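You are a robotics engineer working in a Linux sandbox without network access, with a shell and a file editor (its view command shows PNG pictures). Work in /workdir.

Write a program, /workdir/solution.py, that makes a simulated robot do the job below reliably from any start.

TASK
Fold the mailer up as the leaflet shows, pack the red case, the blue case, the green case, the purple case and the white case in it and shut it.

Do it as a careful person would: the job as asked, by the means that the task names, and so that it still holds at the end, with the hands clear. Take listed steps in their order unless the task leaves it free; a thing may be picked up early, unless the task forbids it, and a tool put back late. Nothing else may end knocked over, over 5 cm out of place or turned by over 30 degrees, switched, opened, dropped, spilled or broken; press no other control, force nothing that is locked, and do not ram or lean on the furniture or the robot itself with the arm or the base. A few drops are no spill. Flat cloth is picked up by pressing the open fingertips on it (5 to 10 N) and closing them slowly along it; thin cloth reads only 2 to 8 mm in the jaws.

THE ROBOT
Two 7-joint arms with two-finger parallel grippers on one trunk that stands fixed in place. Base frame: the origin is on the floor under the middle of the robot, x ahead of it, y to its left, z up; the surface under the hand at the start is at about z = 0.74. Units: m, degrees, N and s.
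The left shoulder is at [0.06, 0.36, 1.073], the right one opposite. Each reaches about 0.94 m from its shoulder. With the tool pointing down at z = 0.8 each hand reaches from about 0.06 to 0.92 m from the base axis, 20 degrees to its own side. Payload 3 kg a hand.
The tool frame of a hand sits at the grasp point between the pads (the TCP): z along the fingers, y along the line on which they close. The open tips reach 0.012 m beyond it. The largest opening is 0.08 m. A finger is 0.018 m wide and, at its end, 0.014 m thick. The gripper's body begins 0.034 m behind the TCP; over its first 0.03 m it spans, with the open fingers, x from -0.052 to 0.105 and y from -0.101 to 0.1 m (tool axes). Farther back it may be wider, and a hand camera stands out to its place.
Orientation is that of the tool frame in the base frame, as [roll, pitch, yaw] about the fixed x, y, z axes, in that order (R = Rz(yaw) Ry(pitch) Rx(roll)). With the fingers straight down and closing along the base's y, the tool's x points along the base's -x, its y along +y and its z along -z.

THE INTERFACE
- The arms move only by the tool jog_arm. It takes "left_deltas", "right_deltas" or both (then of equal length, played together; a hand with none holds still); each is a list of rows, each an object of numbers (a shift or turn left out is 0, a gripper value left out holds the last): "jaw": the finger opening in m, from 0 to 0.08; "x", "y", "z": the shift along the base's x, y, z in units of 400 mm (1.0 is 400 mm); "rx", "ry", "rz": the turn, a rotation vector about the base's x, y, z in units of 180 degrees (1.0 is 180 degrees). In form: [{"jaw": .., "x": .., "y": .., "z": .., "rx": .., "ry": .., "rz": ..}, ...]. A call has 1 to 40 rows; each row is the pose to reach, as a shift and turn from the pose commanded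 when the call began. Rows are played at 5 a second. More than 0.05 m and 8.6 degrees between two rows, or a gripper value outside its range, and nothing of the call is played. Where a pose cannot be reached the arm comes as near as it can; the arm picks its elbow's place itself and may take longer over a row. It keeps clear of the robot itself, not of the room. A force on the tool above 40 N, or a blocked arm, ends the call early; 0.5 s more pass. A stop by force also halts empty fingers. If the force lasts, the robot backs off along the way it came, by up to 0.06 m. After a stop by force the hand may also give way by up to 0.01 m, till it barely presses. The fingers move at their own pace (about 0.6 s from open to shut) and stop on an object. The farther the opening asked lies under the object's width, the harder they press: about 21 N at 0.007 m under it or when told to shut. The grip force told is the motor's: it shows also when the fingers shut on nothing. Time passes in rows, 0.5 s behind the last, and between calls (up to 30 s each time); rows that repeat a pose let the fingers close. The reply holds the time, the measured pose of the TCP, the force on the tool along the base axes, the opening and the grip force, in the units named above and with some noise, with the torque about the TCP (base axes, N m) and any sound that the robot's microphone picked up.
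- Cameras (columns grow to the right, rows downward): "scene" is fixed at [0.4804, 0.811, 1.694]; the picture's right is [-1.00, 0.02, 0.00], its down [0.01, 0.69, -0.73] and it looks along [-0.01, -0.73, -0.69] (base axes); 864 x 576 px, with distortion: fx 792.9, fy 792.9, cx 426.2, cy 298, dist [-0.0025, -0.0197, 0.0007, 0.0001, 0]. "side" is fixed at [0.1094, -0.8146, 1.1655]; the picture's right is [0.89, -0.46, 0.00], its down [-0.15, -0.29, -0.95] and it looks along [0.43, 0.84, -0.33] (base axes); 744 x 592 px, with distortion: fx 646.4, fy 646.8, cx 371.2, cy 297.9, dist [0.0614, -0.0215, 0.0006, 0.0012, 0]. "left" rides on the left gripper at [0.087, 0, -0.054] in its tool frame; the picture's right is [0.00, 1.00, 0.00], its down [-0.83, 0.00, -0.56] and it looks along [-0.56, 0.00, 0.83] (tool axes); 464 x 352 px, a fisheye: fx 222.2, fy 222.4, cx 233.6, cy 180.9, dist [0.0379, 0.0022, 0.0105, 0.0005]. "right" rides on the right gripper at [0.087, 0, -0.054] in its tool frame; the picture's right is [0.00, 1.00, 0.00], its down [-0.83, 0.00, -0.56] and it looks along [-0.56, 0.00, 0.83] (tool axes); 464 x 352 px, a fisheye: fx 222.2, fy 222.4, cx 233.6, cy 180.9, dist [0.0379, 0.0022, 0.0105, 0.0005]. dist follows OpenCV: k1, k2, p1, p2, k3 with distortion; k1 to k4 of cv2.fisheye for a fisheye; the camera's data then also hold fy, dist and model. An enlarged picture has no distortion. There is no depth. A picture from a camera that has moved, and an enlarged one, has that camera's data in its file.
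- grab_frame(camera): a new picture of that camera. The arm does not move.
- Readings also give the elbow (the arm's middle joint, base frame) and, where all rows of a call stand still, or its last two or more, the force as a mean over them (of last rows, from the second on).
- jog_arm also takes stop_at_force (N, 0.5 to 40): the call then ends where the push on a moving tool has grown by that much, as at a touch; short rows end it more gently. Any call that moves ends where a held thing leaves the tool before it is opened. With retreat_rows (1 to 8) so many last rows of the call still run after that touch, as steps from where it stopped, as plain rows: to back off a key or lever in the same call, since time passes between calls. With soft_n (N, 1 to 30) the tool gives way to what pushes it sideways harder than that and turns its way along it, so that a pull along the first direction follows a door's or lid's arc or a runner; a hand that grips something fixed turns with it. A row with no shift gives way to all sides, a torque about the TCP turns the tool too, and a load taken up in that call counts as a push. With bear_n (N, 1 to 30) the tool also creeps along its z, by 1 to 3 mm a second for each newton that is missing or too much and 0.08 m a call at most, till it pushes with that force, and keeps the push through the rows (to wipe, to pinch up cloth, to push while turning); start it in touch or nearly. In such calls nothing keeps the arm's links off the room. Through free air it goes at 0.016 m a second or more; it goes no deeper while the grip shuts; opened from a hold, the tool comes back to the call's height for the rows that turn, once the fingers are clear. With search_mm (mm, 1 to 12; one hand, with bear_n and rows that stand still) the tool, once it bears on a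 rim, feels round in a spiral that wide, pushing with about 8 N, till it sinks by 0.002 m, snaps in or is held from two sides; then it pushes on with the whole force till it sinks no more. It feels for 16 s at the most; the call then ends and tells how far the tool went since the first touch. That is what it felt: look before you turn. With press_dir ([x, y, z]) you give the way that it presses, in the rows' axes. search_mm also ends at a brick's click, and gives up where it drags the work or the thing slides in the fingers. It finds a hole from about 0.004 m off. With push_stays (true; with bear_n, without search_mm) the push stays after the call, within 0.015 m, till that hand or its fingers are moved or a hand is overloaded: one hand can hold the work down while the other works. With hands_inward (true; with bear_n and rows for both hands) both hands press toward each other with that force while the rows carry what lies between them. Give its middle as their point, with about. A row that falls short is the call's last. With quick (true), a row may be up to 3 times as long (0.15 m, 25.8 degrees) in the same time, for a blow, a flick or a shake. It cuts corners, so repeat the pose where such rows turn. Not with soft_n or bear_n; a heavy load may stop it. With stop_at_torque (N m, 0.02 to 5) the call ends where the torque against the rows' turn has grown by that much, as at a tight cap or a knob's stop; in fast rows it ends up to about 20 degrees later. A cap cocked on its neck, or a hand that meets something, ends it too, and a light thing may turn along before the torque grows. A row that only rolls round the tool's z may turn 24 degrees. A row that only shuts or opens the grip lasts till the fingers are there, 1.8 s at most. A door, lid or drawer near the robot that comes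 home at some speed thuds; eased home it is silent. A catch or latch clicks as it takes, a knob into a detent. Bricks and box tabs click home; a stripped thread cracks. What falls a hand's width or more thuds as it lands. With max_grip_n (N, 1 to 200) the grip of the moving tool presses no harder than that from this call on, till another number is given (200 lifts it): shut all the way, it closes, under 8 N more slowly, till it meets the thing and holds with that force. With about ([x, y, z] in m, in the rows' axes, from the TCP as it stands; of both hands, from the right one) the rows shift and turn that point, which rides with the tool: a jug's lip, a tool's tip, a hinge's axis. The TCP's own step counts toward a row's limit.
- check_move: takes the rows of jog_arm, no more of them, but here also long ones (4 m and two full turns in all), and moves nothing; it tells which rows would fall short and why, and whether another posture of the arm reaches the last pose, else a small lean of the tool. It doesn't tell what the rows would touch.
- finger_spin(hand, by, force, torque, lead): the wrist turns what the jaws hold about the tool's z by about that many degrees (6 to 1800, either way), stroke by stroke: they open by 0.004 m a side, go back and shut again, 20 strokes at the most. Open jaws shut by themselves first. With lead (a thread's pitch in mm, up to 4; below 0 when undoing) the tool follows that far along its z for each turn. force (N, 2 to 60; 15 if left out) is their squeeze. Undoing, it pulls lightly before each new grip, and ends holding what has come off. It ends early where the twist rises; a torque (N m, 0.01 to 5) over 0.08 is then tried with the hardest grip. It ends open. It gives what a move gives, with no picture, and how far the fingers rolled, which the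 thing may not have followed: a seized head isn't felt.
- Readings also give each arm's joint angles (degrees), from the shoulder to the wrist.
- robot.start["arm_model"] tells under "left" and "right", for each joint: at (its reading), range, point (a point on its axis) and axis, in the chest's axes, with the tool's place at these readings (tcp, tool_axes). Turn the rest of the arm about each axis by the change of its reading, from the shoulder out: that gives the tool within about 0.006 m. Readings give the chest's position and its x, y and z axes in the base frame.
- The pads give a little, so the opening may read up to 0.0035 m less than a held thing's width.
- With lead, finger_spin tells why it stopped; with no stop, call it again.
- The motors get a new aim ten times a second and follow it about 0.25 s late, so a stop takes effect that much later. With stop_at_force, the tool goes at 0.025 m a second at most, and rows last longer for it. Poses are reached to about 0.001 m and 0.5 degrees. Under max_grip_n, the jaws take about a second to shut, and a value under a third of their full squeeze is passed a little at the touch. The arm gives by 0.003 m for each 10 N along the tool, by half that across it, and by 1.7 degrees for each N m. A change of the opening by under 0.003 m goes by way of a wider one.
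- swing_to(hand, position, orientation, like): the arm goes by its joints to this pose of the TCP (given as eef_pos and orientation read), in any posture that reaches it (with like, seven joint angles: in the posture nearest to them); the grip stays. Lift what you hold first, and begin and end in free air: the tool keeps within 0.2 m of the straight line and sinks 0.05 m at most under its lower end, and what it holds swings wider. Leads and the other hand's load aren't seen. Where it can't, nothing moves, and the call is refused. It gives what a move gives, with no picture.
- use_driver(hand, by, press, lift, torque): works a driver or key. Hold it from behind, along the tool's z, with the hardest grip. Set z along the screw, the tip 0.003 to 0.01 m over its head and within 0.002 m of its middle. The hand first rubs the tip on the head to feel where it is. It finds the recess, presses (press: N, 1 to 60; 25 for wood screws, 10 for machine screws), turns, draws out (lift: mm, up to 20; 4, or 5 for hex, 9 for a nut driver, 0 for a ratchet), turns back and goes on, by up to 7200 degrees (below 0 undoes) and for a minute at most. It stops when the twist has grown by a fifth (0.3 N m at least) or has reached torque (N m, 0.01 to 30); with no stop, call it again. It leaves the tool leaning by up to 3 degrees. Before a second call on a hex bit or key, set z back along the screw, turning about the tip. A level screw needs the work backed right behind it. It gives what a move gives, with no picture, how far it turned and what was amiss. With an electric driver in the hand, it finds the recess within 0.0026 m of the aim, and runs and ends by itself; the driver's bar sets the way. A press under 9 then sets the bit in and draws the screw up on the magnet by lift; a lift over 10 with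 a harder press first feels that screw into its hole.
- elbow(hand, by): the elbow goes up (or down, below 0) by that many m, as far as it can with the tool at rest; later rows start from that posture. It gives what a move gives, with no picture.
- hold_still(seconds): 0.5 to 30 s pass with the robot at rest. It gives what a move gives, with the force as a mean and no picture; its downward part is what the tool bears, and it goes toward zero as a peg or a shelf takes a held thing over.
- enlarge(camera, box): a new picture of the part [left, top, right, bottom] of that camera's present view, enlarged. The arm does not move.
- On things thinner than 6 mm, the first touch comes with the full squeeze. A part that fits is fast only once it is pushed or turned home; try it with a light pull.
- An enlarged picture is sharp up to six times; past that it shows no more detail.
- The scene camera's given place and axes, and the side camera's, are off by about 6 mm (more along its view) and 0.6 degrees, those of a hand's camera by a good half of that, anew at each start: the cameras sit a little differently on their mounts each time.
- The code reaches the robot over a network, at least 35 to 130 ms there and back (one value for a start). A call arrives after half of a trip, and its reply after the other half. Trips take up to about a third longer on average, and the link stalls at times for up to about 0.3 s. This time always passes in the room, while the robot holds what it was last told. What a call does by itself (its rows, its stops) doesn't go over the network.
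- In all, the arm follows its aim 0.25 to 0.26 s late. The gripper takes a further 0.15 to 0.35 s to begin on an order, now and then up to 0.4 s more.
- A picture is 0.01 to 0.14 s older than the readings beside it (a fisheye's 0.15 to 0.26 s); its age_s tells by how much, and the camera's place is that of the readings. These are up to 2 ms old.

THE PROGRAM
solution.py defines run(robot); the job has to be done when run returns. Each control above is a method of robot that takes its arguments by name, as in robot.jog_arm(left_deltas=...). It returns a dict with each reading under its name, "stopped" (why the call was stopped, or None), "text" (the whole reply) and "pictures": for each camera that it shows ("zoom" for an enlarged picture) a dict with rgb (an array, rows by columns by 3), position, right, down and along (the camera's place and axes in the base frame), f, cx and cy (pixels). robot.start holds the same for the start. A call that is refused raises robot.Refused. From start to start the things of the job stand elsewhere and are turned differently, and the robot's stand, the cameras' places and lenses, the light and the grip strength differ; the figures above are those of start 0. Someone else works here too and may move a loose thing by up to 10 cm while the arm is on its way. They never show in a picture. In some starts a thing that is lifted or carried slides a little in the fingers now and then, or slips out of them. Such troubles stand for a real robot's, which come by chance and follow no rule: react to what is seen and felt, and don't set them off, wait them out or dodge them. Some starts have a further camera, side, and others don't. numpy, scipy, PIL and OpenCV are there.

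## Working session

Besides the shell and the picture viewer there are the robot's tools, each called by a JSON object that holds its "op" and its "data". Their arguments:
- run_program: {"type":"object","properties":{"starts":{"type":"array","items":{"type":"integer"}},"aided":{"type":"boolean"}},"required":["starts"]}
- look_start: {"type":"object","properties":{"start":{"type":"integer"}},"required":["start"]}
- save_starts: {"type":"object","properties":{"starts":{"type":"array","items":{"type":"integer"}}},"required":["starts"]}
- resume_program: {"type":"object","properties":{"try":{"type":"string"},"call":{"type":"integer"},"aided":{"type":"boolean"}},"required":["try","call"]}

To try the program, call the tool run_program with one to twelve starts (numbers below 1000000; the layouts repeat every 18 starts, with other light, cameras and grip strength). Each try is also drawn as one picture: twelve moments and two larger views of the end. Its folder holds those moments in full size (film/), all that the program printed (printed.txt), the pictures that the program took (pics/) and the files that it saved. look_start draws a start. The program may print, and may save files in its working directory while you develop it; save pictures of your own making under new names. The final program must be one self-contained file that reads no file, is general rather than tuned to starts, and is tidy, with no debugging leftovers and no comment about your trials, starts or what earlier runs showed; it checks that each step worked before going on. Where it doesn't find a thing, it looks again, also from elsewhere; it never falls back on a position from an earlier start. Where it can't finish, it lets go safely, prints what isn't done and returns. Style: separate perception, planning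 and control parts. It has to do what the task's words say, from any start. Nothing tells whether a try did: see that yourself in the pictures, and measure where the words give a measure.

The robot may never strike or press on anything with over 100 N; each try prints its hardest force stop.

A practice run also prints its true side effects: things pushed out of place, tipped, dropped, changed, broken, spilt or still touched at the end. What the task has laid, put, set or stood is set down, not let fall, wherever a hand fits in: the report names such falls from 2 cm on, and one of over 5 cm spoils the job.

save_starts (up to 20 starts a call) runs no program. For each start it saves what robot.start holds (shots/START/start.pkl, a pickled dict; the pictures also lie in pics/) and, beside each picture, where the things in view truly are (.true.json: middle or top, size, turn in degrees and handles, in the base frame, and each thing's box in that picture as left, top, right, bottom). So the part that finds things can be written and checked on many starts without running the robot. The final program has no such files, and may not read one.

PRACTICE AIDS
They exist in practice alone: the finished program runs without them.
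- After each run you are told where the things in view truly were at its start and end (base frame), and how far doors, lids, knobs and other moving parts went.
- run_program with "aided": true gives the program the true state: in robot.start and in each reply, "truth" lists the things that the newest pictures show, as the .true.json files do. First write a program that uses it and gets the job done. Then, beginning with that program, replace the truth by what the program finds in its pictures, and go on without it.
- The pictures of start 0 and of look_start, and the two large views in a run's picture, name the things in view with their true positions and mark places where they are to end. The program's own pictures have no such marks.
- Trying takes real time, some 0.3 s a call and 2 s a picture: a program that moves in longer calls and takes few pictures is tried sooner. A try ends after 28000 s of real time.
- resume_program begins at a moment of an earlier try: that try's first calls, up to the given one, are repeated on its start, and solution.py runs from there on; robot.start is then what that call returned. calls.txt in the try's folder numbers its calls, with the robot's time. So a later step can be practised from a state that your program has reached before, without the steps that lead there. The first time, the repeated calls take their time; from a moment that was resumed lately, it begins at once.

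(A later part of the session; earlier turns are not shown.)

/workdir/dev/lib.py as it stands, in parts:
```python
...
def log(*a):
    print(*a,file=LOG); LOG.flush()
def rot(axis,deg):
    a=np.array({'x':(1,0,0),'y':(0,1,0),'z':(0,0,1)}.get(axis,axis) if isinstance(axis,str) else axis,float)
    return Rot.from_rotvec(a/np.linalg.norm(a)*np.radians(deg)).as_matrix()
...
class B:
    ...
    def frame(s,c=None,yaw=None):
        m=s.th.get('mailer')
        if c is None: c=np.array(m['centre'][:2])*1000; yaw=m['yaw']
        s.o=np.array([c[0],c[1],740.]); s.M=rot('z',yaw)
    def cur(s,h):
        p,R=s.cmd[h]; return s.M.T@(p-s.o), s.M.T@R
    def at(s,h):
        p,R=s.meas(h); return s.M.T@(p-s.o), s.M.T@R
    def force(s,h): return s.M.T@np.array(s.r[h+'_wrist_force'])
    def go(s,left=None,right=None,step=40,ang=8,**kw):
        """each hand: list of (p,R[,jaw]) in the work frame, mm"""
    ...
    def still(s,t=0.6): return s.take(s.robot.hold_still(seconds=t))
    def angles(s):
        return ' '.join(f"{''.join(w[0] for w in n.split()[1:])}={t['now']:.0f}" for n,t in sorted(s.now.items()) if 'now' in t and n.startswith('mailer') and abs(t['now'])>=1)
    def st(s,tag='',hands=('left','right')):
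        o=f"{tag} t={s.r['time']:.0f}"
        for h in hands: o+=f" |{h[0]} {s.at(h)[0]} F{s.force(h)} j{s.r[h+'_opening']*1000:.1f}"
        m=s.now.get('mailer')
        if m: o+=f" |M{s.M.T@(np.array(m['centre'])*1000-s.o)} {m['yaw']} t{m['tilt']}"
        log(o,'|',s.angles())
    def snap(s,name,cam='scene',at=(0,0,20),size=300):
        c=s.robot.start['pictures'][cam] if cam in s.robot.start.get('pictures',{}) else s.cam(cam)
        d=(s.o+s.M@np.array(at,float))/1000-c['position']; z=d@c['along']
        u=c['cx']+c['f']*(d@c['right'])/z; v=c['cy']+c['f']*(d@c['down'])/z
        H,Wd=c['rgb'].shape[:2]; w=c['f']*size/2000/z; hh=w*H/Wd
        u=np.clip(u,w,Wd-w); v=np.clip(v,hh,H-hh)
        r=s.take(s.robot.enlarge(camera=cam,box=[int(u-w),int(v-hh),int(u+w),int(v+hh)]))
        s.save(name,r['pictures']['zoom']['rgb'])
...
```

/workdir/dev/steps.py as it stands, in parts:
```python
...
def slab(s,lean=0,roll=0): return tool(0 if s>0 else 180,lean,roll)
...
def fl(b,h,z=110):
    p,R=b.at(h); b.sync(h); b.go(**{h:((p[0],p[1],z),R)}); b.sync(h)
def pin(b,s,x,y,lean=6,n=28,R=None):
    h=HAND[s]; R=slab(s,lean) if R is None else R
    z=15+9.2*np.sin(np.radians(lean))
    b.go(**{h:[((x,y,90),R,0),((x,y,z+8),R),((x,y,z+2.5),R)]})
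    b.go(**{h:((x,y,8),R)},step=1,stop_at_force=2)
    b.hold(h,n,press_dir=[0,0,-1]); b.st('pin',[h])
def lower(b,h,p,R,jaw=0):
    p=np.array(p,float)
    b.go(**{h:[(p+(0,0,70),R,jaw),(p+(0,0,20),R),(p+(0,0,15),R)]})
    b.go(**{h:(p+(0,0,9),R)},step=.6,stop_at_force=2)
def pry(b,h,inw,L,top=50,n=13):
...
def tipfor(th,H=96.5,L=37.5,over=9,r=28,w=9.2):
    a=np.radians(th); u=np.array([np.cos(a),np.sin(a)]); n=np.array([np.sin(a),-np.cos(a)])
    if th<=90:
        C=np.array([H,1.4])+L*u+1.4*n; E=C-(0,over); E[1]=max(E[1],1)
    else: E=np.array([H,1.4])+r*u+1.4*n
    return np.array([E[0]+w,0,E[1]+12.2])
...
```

{"op": "resume_program", "data": {"try": "031_start4", "call": 123, "aided": true}}

```text
start 4: the program ran to its end; ended at 304 s after 19 calls; force stops 0; side effects: none; picture: runs/035_start4/film.png
truly, at the start (base frame, m): mailer middle [0.547, 0.011, 0.741], turned -76.0 degrees; red case middle [0.559, 0.287, 0.753], turned -109.0 degrees; mailer inside top [0.549, 0.012, 0.743], turned -76.0 degrees; blue case middle [0.748, 0.236, 0.753], turned 63.0 degrees; green case middle [0.633, 0.238, 0.753], turned -141.0 degrees; purple case middle [0.435, -0.18, 0.753], turned -25.0 degrees; white case middle [0.752, -0.123, 0.753], turned 8.0 degrees; mailer right back ear middle [0.647, -0.083, 0.741], turned to 0.0 degrees (shut 90.0, open 0.0); mailer right side middle [0.575, -0.101, 0.741], turned to 0.0 degrees (shut 90.0, open 0.0); mailer right lid wing middle [0.716, -0.056, 0.741], turned to 0.0 degrees (shut 90.0, open 0.0); wooden cloth tray middle [0.564, -0.32, 0.76], turned -90.0 degrees; mailer right front ear middle [0.501, -0.118, 0.741], turned to 0.0 degrees (shut 90.0, open 0.0); mailer back wall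 middle [0.621, 0.029, 0.741], turned to -0.0 degrees (shut 90.0, open 0.0); mailer lid middle [0.689, 0.045, 0.741], turned to -0.0 degrees (shut 90.0, open 0.0); casting flask middle [0.734, 0.48, 0.816], turned 90.0 degrees; mailer lid flap middle [0.752, 0.061, 0.741], turned to 0.0 degrees (shut 90.0, open 0.0)
truly, at the end (base frame, m): mailer middle [0.563, 0.013, 0.742], turned -75.0 degrees; red case middle [0.559, 0.287, 0.753], turned -109.0 degrees; mailer inside top [0.565, 0.013, 0.743], turned -75.0 degrees; blue case middle [0.748, 0.236, 0.753], turned 63.0 degrees; green case middle [0.633, 0.238, 0.753], turned -141.0 degrees; purple case middle [0.481, -0.154, 0.753], turned -21.0 degrees; white case middle [0.752, -0.123, 0.753], turned 8.0 degrees; mailer wall top middle [0.511, -0.001, 0.779], turned to 83.4 degrees (shut 90.0, open 0.0); mailer inner wall middle [0.515, 0.0, 0.761], turned to 95.4 degrees (shut 90.0, open 0.0); mailer front wall middle [0.508, -0.002, 0.76], turned to 89.2 degrees (shut 90.0, open 0.0); mailer right front ear middle [0.531, -0.073, 0.76], turned to 89.4 degrees (shut 90.0, open 0.0); mailer left back ear middle [0.596, 0.1, 0.76], turned to 88.9 degrees (shut 90.0, open 0.0); mailer left side middle [0.539, 0.106, 0.76], turned to 88.4 degrees (shut 90.0, open 0.0); mailer right side middle [0.588, -0.081, 0.76], turned to 88.4 degrees (shut 90.0, open 0.0); mailer right back ear middle [0.636, -0.047, 0.76], turned to 85.3 degrees (shut 90.0, open 0.0); mailer back wall middle [0.636, 0.032, 0.742], turned to -0.1 degrees (shut 90.0, open 0.0)
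truly, parts that move: mailer right back ear turns from 90 (shut) to 0 (open) degrees: 0 at the start, 0 to 85.5 on the way, 85.3 at the end; mailer right side turns from 90 (shut) to 0 (open) degrees: 0 at the start, 0 to 88.4 on the way, 88.4 at the end; mailer right lid wing turns from 90 (shut) to 0 (open) degrees: 0 at the start, 0 to 0 on the way, 0 at the end; mailer right front ear turns from 90 (shut) to 0 (open) degrees: 0 at the start, 0 to 91.1 on the way, 89.4 at the end; mailer back wall turns from 90 (shut) to 0 (open) degrees: -0 at the start, -0.1 to 0.3 on the way, -0.1 at the end; mailer lid turns from 90 (shut) to 0 (open) degrees: -0 at the start, -0 to -0 on the way, -0 at the end; mailer lid flap turns from 90 (shut) to 0 (open) degrees: 0 at the start, 0 to 0 on the way, 0 at the end; mailer front wall turns from 90 (shut) to 0 (open) degrees: 89.9 at the start, 88.6 to 90.7 on the way, 89.2 at the end
```

```bash
cd /workdir && ./show
```

```text
/workdir/runs/035_start4
start t=274 |l [-118.1   38.6  133.5] F[-0.8  0.6 -0.9] j79.6 |r [ 62.5 -53.7  15.7] F[ 0.4  0.2 -0.3] j9.2 |M[0. 0. 2.] -76.0 t0 | fw=90 iw=110 lbe=89 ls=88 rbe=86 rfe=90 rs=88 wt=71
up t=276 |r [ 62.4 -53.   19.8] F[ 0.  -0.4  0.3] j15.9 |M[-0.7 -2.9  2. ] -76.0 t0 | fw=89 iw=98 lbe=89 ls=87 rbe=85 rfe=89 rs=88 wt=72
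sq t=278 |r [ 62.3 -53.1  19.7] F[-0.8 -0.6  1.1] j9.4 |M[-1.   0.2  2. ] -76.0 t0 | fw=90 iw=109 lbe=89 ls=88 rbe=85 rfe=90 rs=88 wt=71
15.5
press t=280 |r [ 62.  -52.3  19.2] F[ 0.9 -3.  12.5] j9.4 |M[-1.9  0.5  2. ] -76.0 t0 | fw=90 iw=108 lbe=89 ls=88 rbe=85 rfe=90 rs=88 wt=73
press t=281 |r [ 62.  -52.3  18.7] F[ 2.6 -4.  14.3] j9.2 |M[-1.9  0.5  1. ] -76.0 t0 | fw=90 iw=104 lbe=89 ls=88 rbe=85 rfe=90 rs=88 wt=77
   ! ['heard: click, click']
press t=282 |r [ 61.8 -52.4  18.3] F[ 2.2 -3.4 17.6] j9.2 |M[-1.9  0.5  1. ] -76.0 t0 | fw=90 iw=100 lbe=89 ls=88 rbe=85 rfe=90 rs=88 wt=80
press t=283 |r [ 61.8 -52.1  16.6] F[ 0.1 -5.2 19.1] j9.3 |M[-1.9  0.5  1. ] -76.0 t0 | fw=90 iw=100 lbe=89 ls=88 rbe=85 rfe=90 rs=88 wt=80
press t=285 |r [ 61.6 -52.2  15.1] F[ 2.7 -6.5 21. ] j9.2 |M[-1.7  1.5  1. ] -76.0 t0 | fw=90 iw=100 lbe=89 ls=88 rbe=85 rfe=90 rs=88 wt=80
press t=286 |r [ 61.6 -51.9  15. ] F[ 2.  -9.4 27.6] j9.2 |M[-1.7  1.5  1. ] -76.0 t0 | fw=90 iw=100 lbe=89 ls=88 rbe=85 rfe=90 rs=88 wt=80
up t=290 |r [ 61.6 -52.5  90. ] F[-0.6  0.2 -0.2] j24.1 |M[-1.7  1.5  1. ] -75.0 t0 | fw=89 iw=99 lbe=89 ls=88 rbe=85 rfe=89 rs=88 wt=80
press t=294 |r [ -0.1 -41.4  51.4] F[ 1.5 -0.2 10. ] j0.0 |M[-2.4  2.7  1. ] -75.0 t0 | fw=89 iw=99 lbe=89 ls=88 rbe=85 rfe=90 rs=88 wt=80
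press t=295 |r [ -0.1 -40.6  50.6] F[ 2.7 -2.5 17.6] j0.0 |M[-2.4  2.7  1. ] -75.0 t0 | fw=90 iw=97 lbe=89 ls=88 rbe=85 rfe=91 rs=88 wt=82
press t=296 |r [ -0.2 -40.4  50.3] F[ 2.7 -2.8 21.4] j0.0 |M[-2.4  2.7  1. ] -75.0 t0 | fw=91 iw=96 lbe=89 ls=88 rbe=85 rfe=91 rs=88 wt=83
up t=298 |r [  0.8 -42.2  90.2] F[0.4 0.8 0.7] j0.0 |M[-2.7  1.7  2. ] -75.0 t0 | fw=89 iw=95 lbe=89 ls=88 rbe=85 rfe=89 rs=88 wt=83
wait t=304 |r [  0.4 -42.2  90.1] F[ 0.1 -0.1 -0.5] j0.0 |M[-2.7  1.7  2. ] -75.0 t0 | fw=89 iw=95 lbe=89 ls=88 rbe=85 rfe=89 rs=88 wt=83
```

```bash
cd /workdir && tail -3 runs/035*/calls.txt; cat >> dev/steps.py <<'E'
def fold(b,h,H,out,L,R,top=135,push=13,dwell=15,rise=50,jaw=0):
    H=np.array([H[0],H[1],0.]); out=np.array([out[0],out[1],0.]); up=np.array([0,0,1.])
    lower(b,h,H+out*(L+14),R,jaw)
    c=pry(b,h,-out,L,rise,push); du=(c-H)@out-9.2-L; log('du %.1f'%du)
    def tip(t,d=0):
        q=tipfor(t,0,L,9,L-9); return (H+out*(q[0]+du+d)+up*q[2],R)
    p=b.cur(h)[0]
    b.go(**{h:[(H+out*(L+14+du)+up*(p[2]-4),R)]},step=8); b.st(' free',[h])
    b.go(**{h:[tip(15,4.5)]+[tip(t,-1.5) for t in np.arange(20,91,5)]}); b.st(' 90',[h])
    for t in range(105,top+1,15):
        b.go(**{h:[tip(t-10,-1.5),tip(t-5,-1.5),tip(t,-1.5)]}); b.st(' %d'%t,[h])
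        if np.linalg.norm(b.force(h))>18: break
    b.still(dwell)
    b.go(**{h:[tip(a,2) for a in np.arange(t-5,60,-10)]+[(H+out*(L+2)+up*50,R),(H+out*(L+2)+up*100,R)]}); b.st(' folded',[h])
E
cat > dev/e21.py <<'E'
def run(robot):
    b=B(robot); b.frame(); b.st('start')
    b.go(right=((136,155,110),slab(1),0),left=((-45,155,110),slab(-1),0))
    pin(b,-1,-65,155,0)
    fold(b,'right',(91.8,155),(1,0),30,slab(1),180,dwell=10)
    b.snap('w','side',(50,150,20),300)
    fl(b,'left'); b.go(left=((-136,155,110),slab(-1))); b.frame()
    pin(b,1,60,155,0)
    fold(b,'left',(-91.8,155),(-1,0),30,slab(-1),150,dwell=10)
    fl(b,'right'); b.st('end')
    b.snap('w','side',(0,150,20),400)
E
./mk dev/steps.py dev/e21.py
```

```text
140 303.6 s hold_still
141 303.7 s enlarge
142 303.9 s grab_frame
```

{"op": "resume_program", "data": {"try": "035_start4", "call": 140, "aided": true}}

```text
start 4: the program ran to its end; ended at 402 s after 44 calls; force stops 0; side effects: none; picture: runs/036_start4/film.png
truly, at the start (base frame, m): mailer middle [0.547, 0.011, 0.741], turned -76.0 degrees; red case middle [0.559, 0.287, 0.753], turned -109.0 degrees; mailer inside top [0.549, 0.012, 0.743], turned -76.0 degrees; blue case middle [0.748, 0.236, 0.753], turned 63.0 degrees; green case middle [0.633, 0.238, 0.753], turned -141.0 degrees; purple case middle [0.435, -0.18, 0.753], turned -25.0 degrees; white case middle [0.752, -0.123, 0.753], turned 8.0 degrees; mailer right back ear middle [0.647, -0.083, 0.741], turned to 0.0 degrees (shut 90.0, open 0.0); mailer right side middle [0.575, -0.101, 0.741], turned to 0.0 degrees (shut 90.0, open 0.0); mailer right lid wing middle [0.716, -0.056, 0.741], turned to 0.0 degrees (shut 90.0, open 0.0); wooden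 cloth tray middle [0.564, -0.32, 0.76], turned -90.0 degrees; mailer right front ear middle [0.501, -0.118, 0.741], turned to 0.0 degrees (shut 90.0, open 0.0); mailer back wall middle [0.621, 0.029, 0.741], turned to -0.0 degrees (shut 90.0, open 0.0); mailer lid middle [0.689, 0.045, 0.741], turned to -0.0 degrees (shut 90.0, open 0.0); casting flask middle [0.734, 0.48, 0.816], turned 90.0 degrees; mailer lid flap middle [0.752, 0.061, 0.741], turned to 0.0 degrees (shut 90.0, open 0.0)
truly, at the end (base frame, m): mailer middle [0.568, 0.012, 0.742], turned -75.0 degrees; red case middle [0.559, 0.287, 0.753], turned -109.0 degrees; mailer inside top [0.57, 0.013, 0.743], turned -75.0 degrees; blue case middle [0.748, 0.236, 0.753], turned 63.0 degrees; green case middle [0.633, 0.238, 0.753], turned -141.0 degrees; purple case middle [0.481, -0.154, 0.753], turned -21.0 degrees; white case middle [0.752, -0.123, 0.753], turned 8.0 degrees; mailer right lid wing middle [0.734, -0.036, 0.754], turned to 103.2 degrees (shut 90.0, open 0.0); mailer left lid wing middle [0.688, 0.138, 0.755], turned to 92.4 degrees (shut 90.0, open 0.0); mailer lid middle [0.709, 0.049, 0.742], turned to 0.1 degrees (shut 90.0, open 0.0); mailer right back ear middle [0.641, -0.047, 0.76], turned to 85.2 degrees (shut 90.0, open 0.0); mailer lid flap middle [0.772, 0.066, 0.742], turned to 0.3 degrees (shut 90.0, open 0.0); mailer left back ear middle [0.601, 0.099, 0.76], turned to 88.8 degrees (shut 90.0, open 0.0); mailer back wall middle [0.641, 0.032, 0.742], turned to -0.1 degrees (shut 90.0, open 0.0); mailer left side middle [0.544, 0.106, 0.76], turned to 88.3 degrees (shut 90.0, open 0.0); mailer right side middle [0.593, -0.082, 0.76], turned to 88.3 degrees (shut 90.0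, open 0.0)
truly, parts that move: mailer right back ear turns from 90 (shut) to 0 (open) degrees: 0 at the start, 0 to 85.5 on the way, 85.2 at the end; mailer right side turns from 90 (shut) to 0 (open) degrees: 0 at the start, 0 to 88.4 on the way, 88.3 at the end; mailer right lid wing turns from 90 (shut) to 0 (open) degrees: 0 at the start, 0 to 172 on the way, 103.2 at the end; mailer right front ear turns from 90 (shut) to 0 (open) degrees: 0 at the start, 0 to 91.1 on the way, 89.4 at the end; mailer back wall turns from 90 (shut) to 0 (open) degrees: -0 at the start, -0.1 to 0.3 on the way, -0.1 at the end; mailer lid turns from 90 (shut) to 0 (open) degrees: -0 at the start, -0 to 0.1 on the way, 0.1 at the end; mailer lid flap turns from 90 (shut) to 0 (open) degrees: 0 at the start, 0 to 0.3 on the way, 0.3 at the end; mailer front wall turns from 90 (shut) to 0 (open) degrees: 89.9 at the start, 88.6 to 90.7 on the way, 89.2 at the end
```

```bash
cd /workdir && ./show | sed 's/fw=.*lbe=[0-9]*//; s/ ls=[0-9]*//; s/ r[bf]e=[0-9]*//g; s/ rs=[0-9]*//; s/ wt=[0-9]*//'
```

```text
/workdir/runs/036_start4
start t=304 |l [-114.9   37.9  133.5] F[-0.8  0.6 -0.9] j79.6 |r [  2.  -44.6  89.6] F[ 0.4  0.2 -0.3] j0.0 |M[0. 0. 1.] -75.0 t0 | 
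pin t=311 |l [-65.5 156.9  15. ] F[-6.4 -8.5 28.9] j0.0 |M[1.2 0.7 2. ] -75.0 t0 | lbe=89
 push t=321 |r [132.2 156.9  12.8] F[14.7 -1.3  1.6] j0.0 |M[1.5 1.7 2. ] -75.0 t0 | lbe=89
 pre 9.156014278815718
 rise t=327 |r [118.7 156.3  31.9] F[-0.3  1.1 -0.1] j0.0 |M[1.5 1.7 2. ] -75.0 t0 | lbe=89 rlw=10
du 1.2
 free t=328 |r [137.2 154.9  28. ] F[-0.9  0.1  0.1] j0.0 |M[1.5 1.7 2. ] -75.0 t0 | lbe=89 rlw=10
 90 t=332 |r [104.2 154.7  34. ] F[3.8 0.7 0.5] j0.0 |M[1.5 1.7 2. ] -75.0 t0 | lbe=89 rlw=91
 105 t=333 |r [ 99.8 154.8  33.7] F[3.2 0.8 0. ] j0.0 |M[1.5 1.7 2. ] -75.0 t0 | lbe=89 rlw=104
 120 t=334 |r [ 93.9 155.2  32.1] F[4.1 0.6 2.1] j0.0 |M[1.5 1.7 2. ] -75.0 t0 | lbe=89 rlw=121
 135 t=336 |r [ 88.5 154.7  29. ] F[3.2 0.4 2.3] j0.0 |M[1.5 1.7 2. ] -75.0 t0 | lbe=89 rlw=137
 150 t=337 |r [ 85.1 155.   25.5] F[ 2.6 -0.7  1.8] j0.0 |M[1.5 1.7 2. ] -75.0 t0 | lbe=89 rlw=151
 165 t=338 |r [ 82.6 155.3  20.6] F[ 3.4 -0.5  2.9] j0.0 |M[1.5 1.7 2. ] -75.0 t0 | lbe=89 rlw=165
 180 t=339 |r [ 81.9 155.1  17.9] F[ 2.8 -3.1  8. ] j0.0 |M[1.5 1.7 2. ] -75.0 t0 | lbe=89 rlw=172
 folded t=354 |r [122.4 155.3  98.2] F[ 0.4  0.6 -0.5] j0.0 |M[1.5 1.7 2. ] -75.0 t0 | lbe=89 rlw=103
pin t=362 |r [ 59.7 156.3  14.7] F[  0.3 -10.2  29.7] j0.0 |M[-0.2  3.2  2. ] -75.0 t0 | lbe=89 rlw=103
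 push t=371 |l [-128.8  156.3   12.3] F[-13.4  -1.6   4.8] j0.0 |M[0.1 4.1 2. ] -75.0 t0 | lbe=89 rlw=103
 pre 6.097024786328774
 rise t=377 |l [-120.   156.4   33.3] F[-9.6 -0.1  3.3] j0.0 |M[0.1 4.1 2. ] -75.0 t0 | lbe=89 llw=48 rlw=103
du -2.2
 free t=379 |l [-132.7  155.8   27.7] F[0.7 1.  0.1] j0.0 |M[0.1 4.1 2. ] -75.0 t0 | lbe=89 llw=20 rlw=103
 90 t=382 |l [-99.9 155.4  33.2] F[-3.5 -1.2  0.2] j0.0 |M[0.3 5.1 2. ] -75.0 t0 | lbe=89 llw=93 rlw=103
 105 t=384 |l [-95.3 155.8  33.4] F[-5.3  0.1  0.4] j0.0 |M[0.3 5.1 2. ] -75.0 t0 | lbe=89 llw=106 rlw=103
 120 t=385 |l [-90.3 155.7  32. ] F[-3.8  0.5  1.3] j0.0 |M[0.3 5.1 2. ] -75.0 t0 | lbe=89 llw=121 rlw=103
 135 t=386 |l [-85.1 155.4  29. ] F[-4.1  1.4  1.2] j0.0 |M[0.3 5.1 2. ] -75.0 t0 | lbe=89 llw=138 rlw=103
 150 t=387 |l [-80.9 155.3  24.3] F[-2.4  1.4  1.7] j0.0 |M[0.3 5.1 2. ] -75.0 t0 | lbe=89 llw=155 rlw=103
 folded t=401 |l [-123.1  153.7   97.6] F[ 0.  -0.2 -0.1] j0.0 |M[0.3 5.1 2. ] -75.0 t0 | lbe=89 llw=92 rlw=103
end t=402 |l [-122.4  154.    97.8] F[ 0.5 -0.8 -0.7] j0.0 |r [ 62.1 154.1  93.1] F[ 0.3 -0.8  0. ] j0.0 |M[0.8 2.9 2. ] -75.0 t0 | lbe=89 llw=92 rlw=103
```

```bash
cd /workdir && tail -3 runs/036*/calls.txt; python3 - <<'E'
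s=open('dev/lib.py').read()
s=s.replace("""if 'now' in t and n.startswith('mailer') and abs(t['now'])>=1)""","""if 'now' in t and n.startswith('mailer') and abs(t['now'])>=1 and (not getattr(s,'only',None) or any(k in n for k in s.only)))""")
open('dev/lib.py','w').write(s)
E
cat >> dev/steps.py <<'E'
UP=np.array([0,0,1.])
class Blade:
    """(u,z) of the working tip edge -> hand pose; u outward from the hinge H"""
    def __init__(s,H,out,R,pad=False):
        s.H=np.array([H[0],H[1],0.]); s.out=np.array([out[0],out[1],0.]); s.R=R; s.pad=pad; s.du=0; s.dz=0
    def pose(s,u,z,tilt=None):
        Q=rot(np.cross(UP,s.out),(2.5 if s.pad else 0) if tilt is None else tilt)
        return (s.H+s.out*(u+s.du)+UP*(z+s.dz)+Q@(s.out*(-40 if s.pad else 9.2)+12.2*UP),Q@s.R,80 if s.pad else 0)
def touch(b,h,bl,u):
    p,R,J=bl.pose(u,0); b.go(**{h:[(p+70*UP,R,J),(p+8*UP,R),(p+2.8*UP,R)]})
    b.go(**{h:(p-3*UP,R)},step=.6,stop_at_force=2); bl.dz+=b.at(h)[0][2]-p[2]; b.st(' touch dz %.1f'%bl.dz,[h])
def stroke(b,h,bl,L,u,push,rise,z0=-.3):
    d=6
    for k in range(6):
        u-=d; b.go(**{h:[bl.pose(u,z0)]*3},step=1.5)
        f=b.force(h)@bl.out
        if f>push-2: break
        d=min((push-f)/2.2,4)
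    pre=-(b.cur(h)[0]-b.at(h)[0])@bl.out; b.st(' push u %.1f pre %.1f'%(u+pre,pre),[h])
    b.go(**{h:[bl.pose(u-(L-np.sqrt(L*L-z*z))*.9,z) for z in np.arange(1,rise+.1,1)]}); b.st(' rise',[h])
    return u+pre
E
cat > dev/e22.py <<'E'
def run(robot):
    b=B(robot); b.frame(); b.only=['lid','back wall']; b.st('start'); L=28.2; h='right'
    bl=Blade((58,197.3),(0,1),slab(1),True)
    b.go(right=bl.pose(L+6,90),left=((-62,165,110),slab(-1),0))
    pin(b,-1,-62,165,0)
    touch(b,h,bl,L+6); u=L+6
    for rise in (9,17):
        c=stroke(b,h,bl,L,u,16,rise); u=c+3
        b.snap('f','scene',(50,210,10),150)
        b.go(right=[bl.pose(u,rise-3),bl.pose(u,0)],step=6); b.st(' free',[h])
    def tip(t,d=-2):
        q=tipfor(t,0,L,9,L-9,0); return bl.pose(q[0]+d,q[2]-12.2)
    b.go(right=[tip(t) for t in np.arange(15,61,5)]); b.st(' 60',[h])
    b.go(right=[tip(t) for t in np.arange(65,91,5)]); b.st(' 90',[h])
    b.go(right=[tip(t) for t in np.arange(95,136,5)]); b.st(' 135',[h])
    b.snap('f','scene',(50,210,10),150)
    b.still(5)
    b.go(right=[tip(t,2) for t in np.arange(130,50,-10)]+[bl.pose(L+2,30),bl.pose(L+2,90)]); b.st(' done',[h])
    b.snap('f','side',(0,150,20),400)
E
./mk dev/steps.py dev/e22.py
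```

```text
182 400.8 s jog_arm
183 402.2 s jog_arm
184 402.3 s enlarge
```

{"op": "resume_program", "data": {"try": "036_start4", "call": 183, "aided": true}}

```text
start 4: the program ran to its end; ended at 481 s after 35 calls; force stops 1, the hardest at 40 N; side effects: parcel lid is still touched; picture: runs/037_start4/film.png
truly, at the start (base frame, m): mailer middle [0.547, 0.011, 0.741], turned -76.0 degrees; red case middle [0.559, 0.287, 0.753], turned -109.0 degrees; mailer inside top [0.549, 0.012, 0.743], turned -76.0 degrees; blue case middle [0.748, 0.236, 0.753], turned 63.0 degrees; green case middle [0.633, 0.238, 0.753], turned -141.0 degrees; purple case middle [0.435, -0.18, 0.753], turned -25.0 degrees; white case middle [0.752, -0.123, 0.753], turned 8.0 degrees; mailer right back ear middle [0.647, -0.083, 0.741], turned to 0.0 degrees (shut 90.0, open 0.0); mailer right side middle [0.575, -0.101, 0.741], turned to 0.0 degrees (shut 90.0, open 0.0); mailer right lid wing middle [0.716, -0.056, 0.741], turned to 0.0 degrees (shut 90.0, open 0.0); wooden cloth tray middle [0.564, -0.32, 0.76], turned -90.0 degrees; mailer right front ear middle [0.501, -0.118, 0.741], turned to 0.0 degrees (shut 90.0, open 0.0); mailer back wall middle [0.621, 0.029, 0.741], turned to -0.0 degrees (shut 90.0, open 0.0); mailer lid middle [0.689, 0.045, 0.741], turned to -0.0 degrees (shut 90.0, open 0.0); casting flask middle [0.734, 0.48, 0.816], turned 90.0 degrees; mailer lid flap middle [0.752, 0.061, 0.741], turned to 0.0 degrees (shut 90.0, open 0.0)
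truly, at the end (base frame, m): mailer middle [0.573, 0.012, 0.742], turned -75.0 degrees; red case middle [0.559, 0.287, 0.753], turned -109.0 degrees; mailer inside top [0.574, 0.013, 0.743], turned -75.0 degrees; blue case middle [0.748, 0.236, 0.753], turned 63.0 degrees; green case middle [0.633, 0.238, 0.753], turned -141.0 degrees; purple case middle [0.481, -0.154, 0.753], turned -21.0 degrees; white case middle [0.752, -0.123, 0.753], turned 8.0 degrees; mailer left lid wing middle [0.692, 0.139, 0.755], turned to 92.0 degrees (shut 90.0, open 0.0); mailer lid middle [0.713, 0.05, 0.741], turned to 0.1 degrees (shut 90.0, open 0.0); mailer lid flap middle [0.776, 0.067, 0.742], turned to 0.5 degrees (shut 90.0, open 0.0); mailer back wall middle [0.645, 0.032, 0.742], turned to -0.1 degrees (shut 90.0, open 0.0); mailer left back ear middle [0.605, 0.099, 0.76], turned to 88.7 degrees (shut 90.0, open 0.0); mailer right lid wing middle [0.738, -0.035, 0.754], turned to 103.1 degrees (shut 90.0, open 0.0); mailer leaflet middle [0.916, 0.045, 0.873], turned -90.0 degrees; mailer left side middle [0.548, 0.106, 0.76], turned to 88.3 degrees (shut 90.0, open 0.0); mailer right back ear middle [0.646, -0.047, 0.76], turned to 85.2 degrees (shut 90.0, open 0.0)
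truly, parts that move: mailer right back ear turns from 90 (shut) to 0 (open) degrees: 0 at the start, 0 to 85.3 on the way, 85.2 at the end; mailer right side turns from 90 (shut) to 0 (open) degrees: 0 at the start, 0 to 88.4 on the way, 88.3 at the end; mailer right lid wing turns from 90 (shut) to 0 (open) degrees: 0 at the start, 0 to 172 on the way, 103.1 at the end; mailer right front ear turns from 90 (shut) to 0 (open) degrees: 0 at the start, 0 to 89.4 on the way, 89.4 at the end; mailer back wall turns from 90 (shut) to 0 (open) degrees: -0 at the start, -0.2 to -0 on the way, -0.1 at the end; mailer lid turns from 90 (shut) to 0 (open) degrees: -0 at the start, -0 to 0.2 on the way, 0.1 at the end; mailer lid flap turns from 90 (shut) to 0 (open) degrees: 0 at the start, 0 to 0.5 on the way, 0.5 at the end; mailer wall top turns from 90 (shut) to 0 (open) degrees: 83.4 at the start, 83.4 to 83.4 on the way, 83.4 at the end
```

```bash
cd /workdir && ./show
```

```text
/workdir/runs/037_start4
start t=402 |l [-124.   149.5   97.7] F[-0.7  0.8 -1.1] j0.0 |r [ 60.4 149.8  92.3] F[-0.2 -0.1 -1. ] j0.1 |M[0. 0. 2.] -75.0 t0 | llw=92 rlw=103
   ! ['left hand out of reach, approached as far as the arm can: row 2 (row 2: the arm would meet the other arm; short by 0.011 m and 0.0 degrees)']
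   ! ['left hand out of reach, approached as far as the arm can: row 1 (row 1: the arm would meet the other arm; short by 0.018 m and 0.0 degrees)']
pin t=427 |l [-61.7 165.3  14.9] F[-6.9 -7.8 28.6] j0.0 |M[0.3 1.  2. ] -75.0 t0 | llw=92 rlw=103
   ! ['right hand out of reach, approached as far as the arm can: row 2 (row 2: the arm is stretched; short by 0.022 m and 0.0 degrees)']
   ! ['right hand out of reach, approached as far as the arm can: row 27 (row 27: the arm would meet the other arm; short by 0.003 m and 0.0 degrees)']
 touch dz 45.8 t=438 |r [ 58.7 187.9  59.7] F[-0.7  0.2  0.3] j80.0 |M[0.3 1.  2. ] -75.0 t0 | llw=92 rlw=103
 push u 7.5 pre -0.7 t=448 |r [ 56.9 165.4  59.5] F[ 0.   0.5 -0.5] j80.0 |M[0.5 1.9 2. ] -75.0 t0 | llw=92 rlw=103
 rise t=450 |r [ 56.8 165.2  69.6] F[-0.7  0.4 -0.4] j80.0 |M[0.5 1.9 2. ] -75.0 t0 | llw=92 rlw=103
 free t=451 |r [ 57.1 168.4  59.9] F[-0.1  0.2  0.3] j80.0 |M[0.5 1.9 2. ] -75.0 t0 | llw=92 rlw=103
   ! ['the right forearm leant on something, up to 7 N']
   ! ['the right forearm leant on something, up to 16 N']
   ! ['the right forearm leant on something, up to 16 N']
   ! ['the right forearm leant on something, up to 20 N']
   ! ['the right forearm leant on something, up to 19 N']
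 push u -15.7 pre -0.2 t=461 |r [ 58.6 142.2  59.5] F[-0.1 -0.3 -0.2] j80.0 |M[0.5 1.9 2. ] -75.0 t0 | llw=92 rlw=103
   ! ['the right forearm leant on something, up to 10 N']
 rise t=465 |r [ 57.6 137.4  76.2] F[-0.2  0.1  0.1] j80.0 |M[0.5 1.9 2. ] -75.0 t0 | llw=92 rlw=103
   ! ['the left forearm leant on something, up to 14 N']
 free t=467 |r [ 58.4 146.1  61.1] F[-0.5  0.1  0.6] j80.0 |M[0.5 1.9 2. ] -75.0 t0 | llw=92 rlw=103
   ! ['the left forearm leant on something, up to 29 N', 'stopped in row 1 (left hand): the force on the tool passed its limit at 40 N (the readings are from after the stop); the commanded pose is now the measured one']
 60 t=468 |r [ 59.3 149.   59.3] F[ 0.1 -0.4  0.1] j80.0 |M[ 0.7 -1.2  1. ] -75.0 t0 | llw=92 rlw=103
   ! ['the right forearm leant on something, up to 13 N', 'stopped in row 2 (right hand): the arm was blocked; the commanded pose is now the measured one']
 90 t=469 |r [ 58.7 150.8  61.4] F[ 1.  -0.4  0.8] j80.0 |M[0.5 1.9 2. ] -75.0 t0 | llw=92 rlw=103
   ! ['the right forearm leant on something, up to 5 N']
 135 t=472 |r [ 59.2 143.6  76. ] F[-0.2  0.1 -0.1] j80.0 |M[0.5 1.9 2. ] -75.0 t0 | llw=92 rlw=103
 done t=480 |r [ 57.2 187.8 150.4] F[ 0.4 -0.  -0.9] j80.0 |M[0.8 2.9 2. ] -75.0 t0 | llw=92 rlw=103
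```

View /workdir/v/m.png

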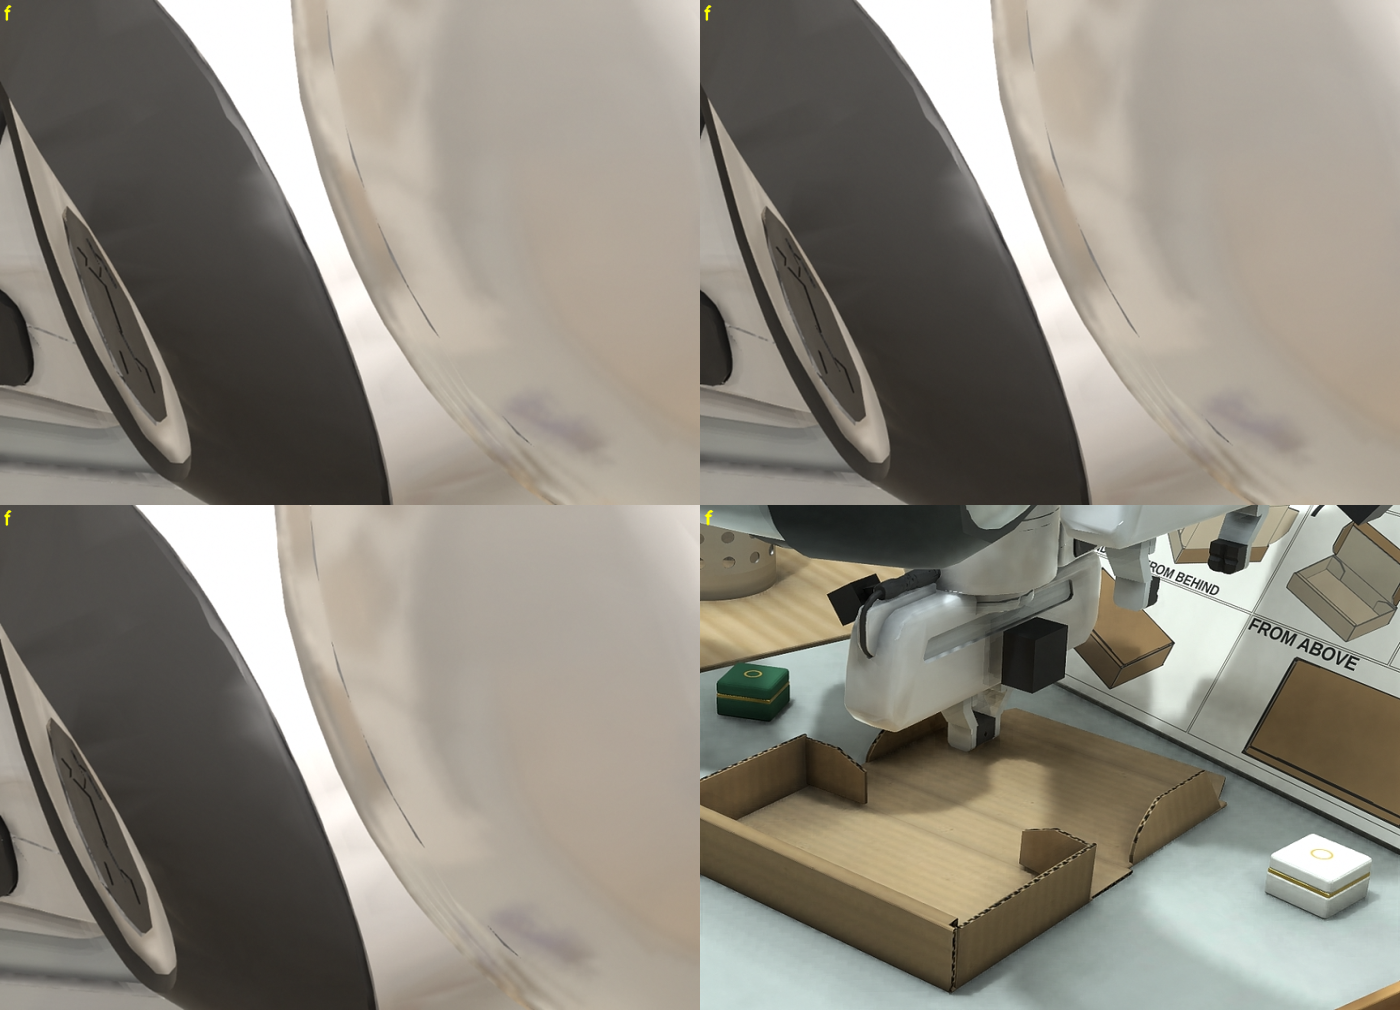

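```bash
cd /workdir && cat > dev/lay.py <<'E'
import json,glob,numpy as np,pickle
def things(s):
    T={}
    for f in glob.glob(f'/workdir/shots/{s}/pics/*.true.json'):
        for t in json.load(open(f))['things']: T[t['name']]=t
    return T
if __name__=='__main__':
  for s in range(18):
    T=things(s); m=T.get('mailer') or T.get('mailer inside'); c=np.array((m.get('centre') or m['top'])[:2])*1000; a=np.radians(m['yaw'])
    M=np.array([[np.cos(a),-np.sin(a)],[np.sin(a),np.cos(a)]])
    o=f"{s:2d} c{c.round().astype(int)} yaw{m['yaw']:5.0f} "
    for n in ('wooden cloth tray','mailer leaflet','casting flask'):
        o+=f" {n.split()[-1]}{(np.array(T[n]['centre'][:2])*1000).round().astype(int) if n in T else '-'}"
    for n in ('red','blue','green','purple','white'):
        o+=f" {n[0]}{(M.T@(np.array(T[n+' case']['centre'][:2])*1000-c)).round().astype(int) if n+' case' in T else '-'}"
    print(o,[k for k in T if not k.startswith('mailer') and 'case' not in k and k not in('wooden cloth tray','casting flask')])
  print([T for T in [things(s).get('mailer leaflet') for s in range(18)] if T][:2])
  st=pickle.load(open('/workdir/shots/4/start.pkl','rb')); print(st.keys()); print(json.dumps(st['arm_model'],default=lambda x:np.array(x).tolist())[:3000])
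E
python3 dev/lay.py
```

```text
 0 c[ 489 -114] yaw  -69  tray[ 564 -420] leaflet- flask[734 380] r[-189   76] b[-80 287] g[-230    4] p[204 149] w[199  27] ['claw ring pattern']
 1 c[562  40] yaw -105  tray- leaflet- flask- r[-105 -183] b[-206  133] g[-186   22] p[198 144] w[233  69] ['claw ring pattern']
 2 c[475  51] yaw  -59  tray[ 564 -320] leaflet[896 -70] flask[734 480] r[-199   68] b[-185  178] g[-89 269] p[194 -97] w[272 105] ['claw ring pattern']
 3 c[480  32] yaw  105  tray[ 564 -420] leaflet- flask[734 380] r[ 167 -102] b[ -38 -239] g[  56 -207] p[-329  -30] w[-258 -155] ['claw ring pattern', 'drilled block', 'crest ring pattern']
 4 c[547  11] yaw  -76  tray[ 564 -320] leaflet- flask[734 480] r[-265   78] b[-170  249] g[-199  138] p[ 158 -155] w[180 166] []
 5 c[552   9] yaw  -86  tray- leaflet- flask[734 480] r[-186  196] b[-190  -17] g[-221  -92] p[ 191 -115] w[174 -48] ['claw ring pattern']
 6 c[595  83] yaw -106  tray- leaflet- flask- r[-187   -8] b[-167  111] g[-151  212] p[246   0] w[261 205] ['claw ring pattern']
 7 c[642  82] yaw  -83  tray[ 714 -270] leaflet- flask- r[-206  -19] b[-206  172] g[-163  241] p[212  70] w[203  -8] []
 8 c[560   4] yaw  -93  tray[ 614 -320] leaflet- flask- r[-238  -47] b[-159  111] g[-247  157] p[191  34] w[169 218] []
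 9 c[542 -14] yaw -102  tray[ 614 -370] leaflet- flask- r[-217   52] b[-201 -128] g[-200  167] p[192 -26] w[158 212] ['claw ring pattern']
10 c[600 -54] yaw  -79  tray[ 614 -370] leaflet- flask- r[-229  -71] b[-207  159] g[-221  235] p[ 152 -135] w[161 195] ['claw ring pattern']
11 c[522  76] yaw  -81  tray[ 564 -320] leaflet- flask- r[-191  -26] b[-176   78] g[-144  302] p[ 249 -150] w[268  96] ['claw ring pattern']
12 c[580 129] yaw  -82  tray[ 614 -270] leaflet- flask[784 530] r[-215  165] b[-142  242] g[-191  -53] p[244  38] w[216 146] ['claw ring pattern', 'drilled block']
13 c[659 -95] yaw -107  tray[ 714 -470] leaflet- flask- r[-174 -121] b[-225   47] g[-216  -23] p[129 249] w[197 136] []
14 c[522 -89] yaw  -92  tray[ 564 -470] leaflet- flask[734 330] r[-202   89] b[-179  200] g[-194  -73] p[185 150] w[251  -8] ['claw ring pattern', 'drilled block']
15 c[480 108] yaw -108  tray- leaflet- flask[734 480] r[-168  165] b[-184    4] g[-241  176] p[188 333] w[197 251] ['claw ring pattern', 'drilled block']
16 c[587 114] yaw -110  tray- leaflet- flask- r[-196  -26] b[-171  -94] g[-240  157] p[186 216] w[134 307] ['claw ring pattern']
17 c[554  25] yaw -105  tray- leaflet- flask- r[-182 -141] b[-210   56] g[-134  246] p[179  17] w[211 205] ['claw ring pattern']
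[{'name': 'mailer leaflet', 'centre': [0.896, -0.07, 0.873], 'size': [0.42, 0.193, 0.265], 'yaw': -91.0, 'tilt': 0, 'foot_top_z': [0.74, 1.005], 'box': [-37, 194, 179, 376]}]
dict_keys(['stopped', 'text', 'time', 'left_eef_pos', 'left_orientation', 'left_wrist_force', 'left_moment', 'left_opening', 'left_grasp_force', 'left_joint angles', 'left_elbow', 'right_eef_pos', 'right_orientation', 'right_wrist_force', 'right_moment', 'right_opening', 'right_grasp_force', 'right_joint angles', 'right_elbow', 'chest position', 'chest axes', 'pictures', 'arm_model'])
{"left": {"at": [3.29, 0.85, 4.12, 118.03, -0.07, 61.11, 7.45], "range": [[-164.0, 164.0], [-99.0, 99.0], [-164.0, 164.0], [6.0, 174.0], [-164.0, 164.0], [-33.0, 179.0], [-209.0, 119.0]], "point": [[0.06, 0.36, 0.0], [0.06, 0.36, 0.0], [0.0647, 0.3597, 0.316], [0.1465, 0.3491, 0.3147], [0.5194, 0.3005, 0.2015], [0.5194, 0.3005, 0.2015], [0.6067, 0.2891, 0.0945]], "axis": [[0.0, 0.0, -1.0], [0.0573, 0.9984, 0.0], [-0.0149, 0.0009, -0.9999], [0.1289, 0.9917, -0.0011], [-0.8682, 0.1134, 0.483], [0.1295, 0.9916, 0.0], [-0.0001, 0.0, 1.0]], "slides": [false, false, false, false, false, false, false], "tcp": [0.6067, 0.2891, -0.0055], "tool_axes": [[-1.0, -0.0001, -0.0001], [-0.0001, 1.0, 0.0], [0.0001, 0.0, -1.0]]}, "right": {"at": [12.89, 18.76, 4.9, 105.38, -1.9, 55.93, 18.6], "range": [[-164.0, 164.0], [-99.0, 99.0], [-164.0, 164.0], [6.0, 174.0], [-164.0, 164.0], [-33.0, 179.0], [-209.0, 119.0]], "point": [[0.06, -0.36, 0.0], [0.06, -0.36, 0.0], [0.1591, -0.3373, 0.2992], [0.2334, -0.3131, 0.2728], [0.5795, -0.1995, 0.126], [0.5795, -0.1995, 0.126], [0.6629, -0.1715, 0.019]], "axis": [[0.0, 0.0, 1.0], [-0.2231, 0.9748, 0.0], [0.3135, 0.0718, 0.9469], [-0.3011, 0.9532, 0.0275], [0.7851, 0.2642, -0.5602], [-0.3189, 0.9478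, 0.0], [0.0001, 0.0, -1.0]], "slides": [false, false, false, false, false, false, false], "tcp": [0.6629, -0.1715, -0.081], "tool_axes": [[-1.0, 0.0, -0.0001], [0.0, 1.0, 0.0], [0.0001, 0.0, -1.0]]}}
```

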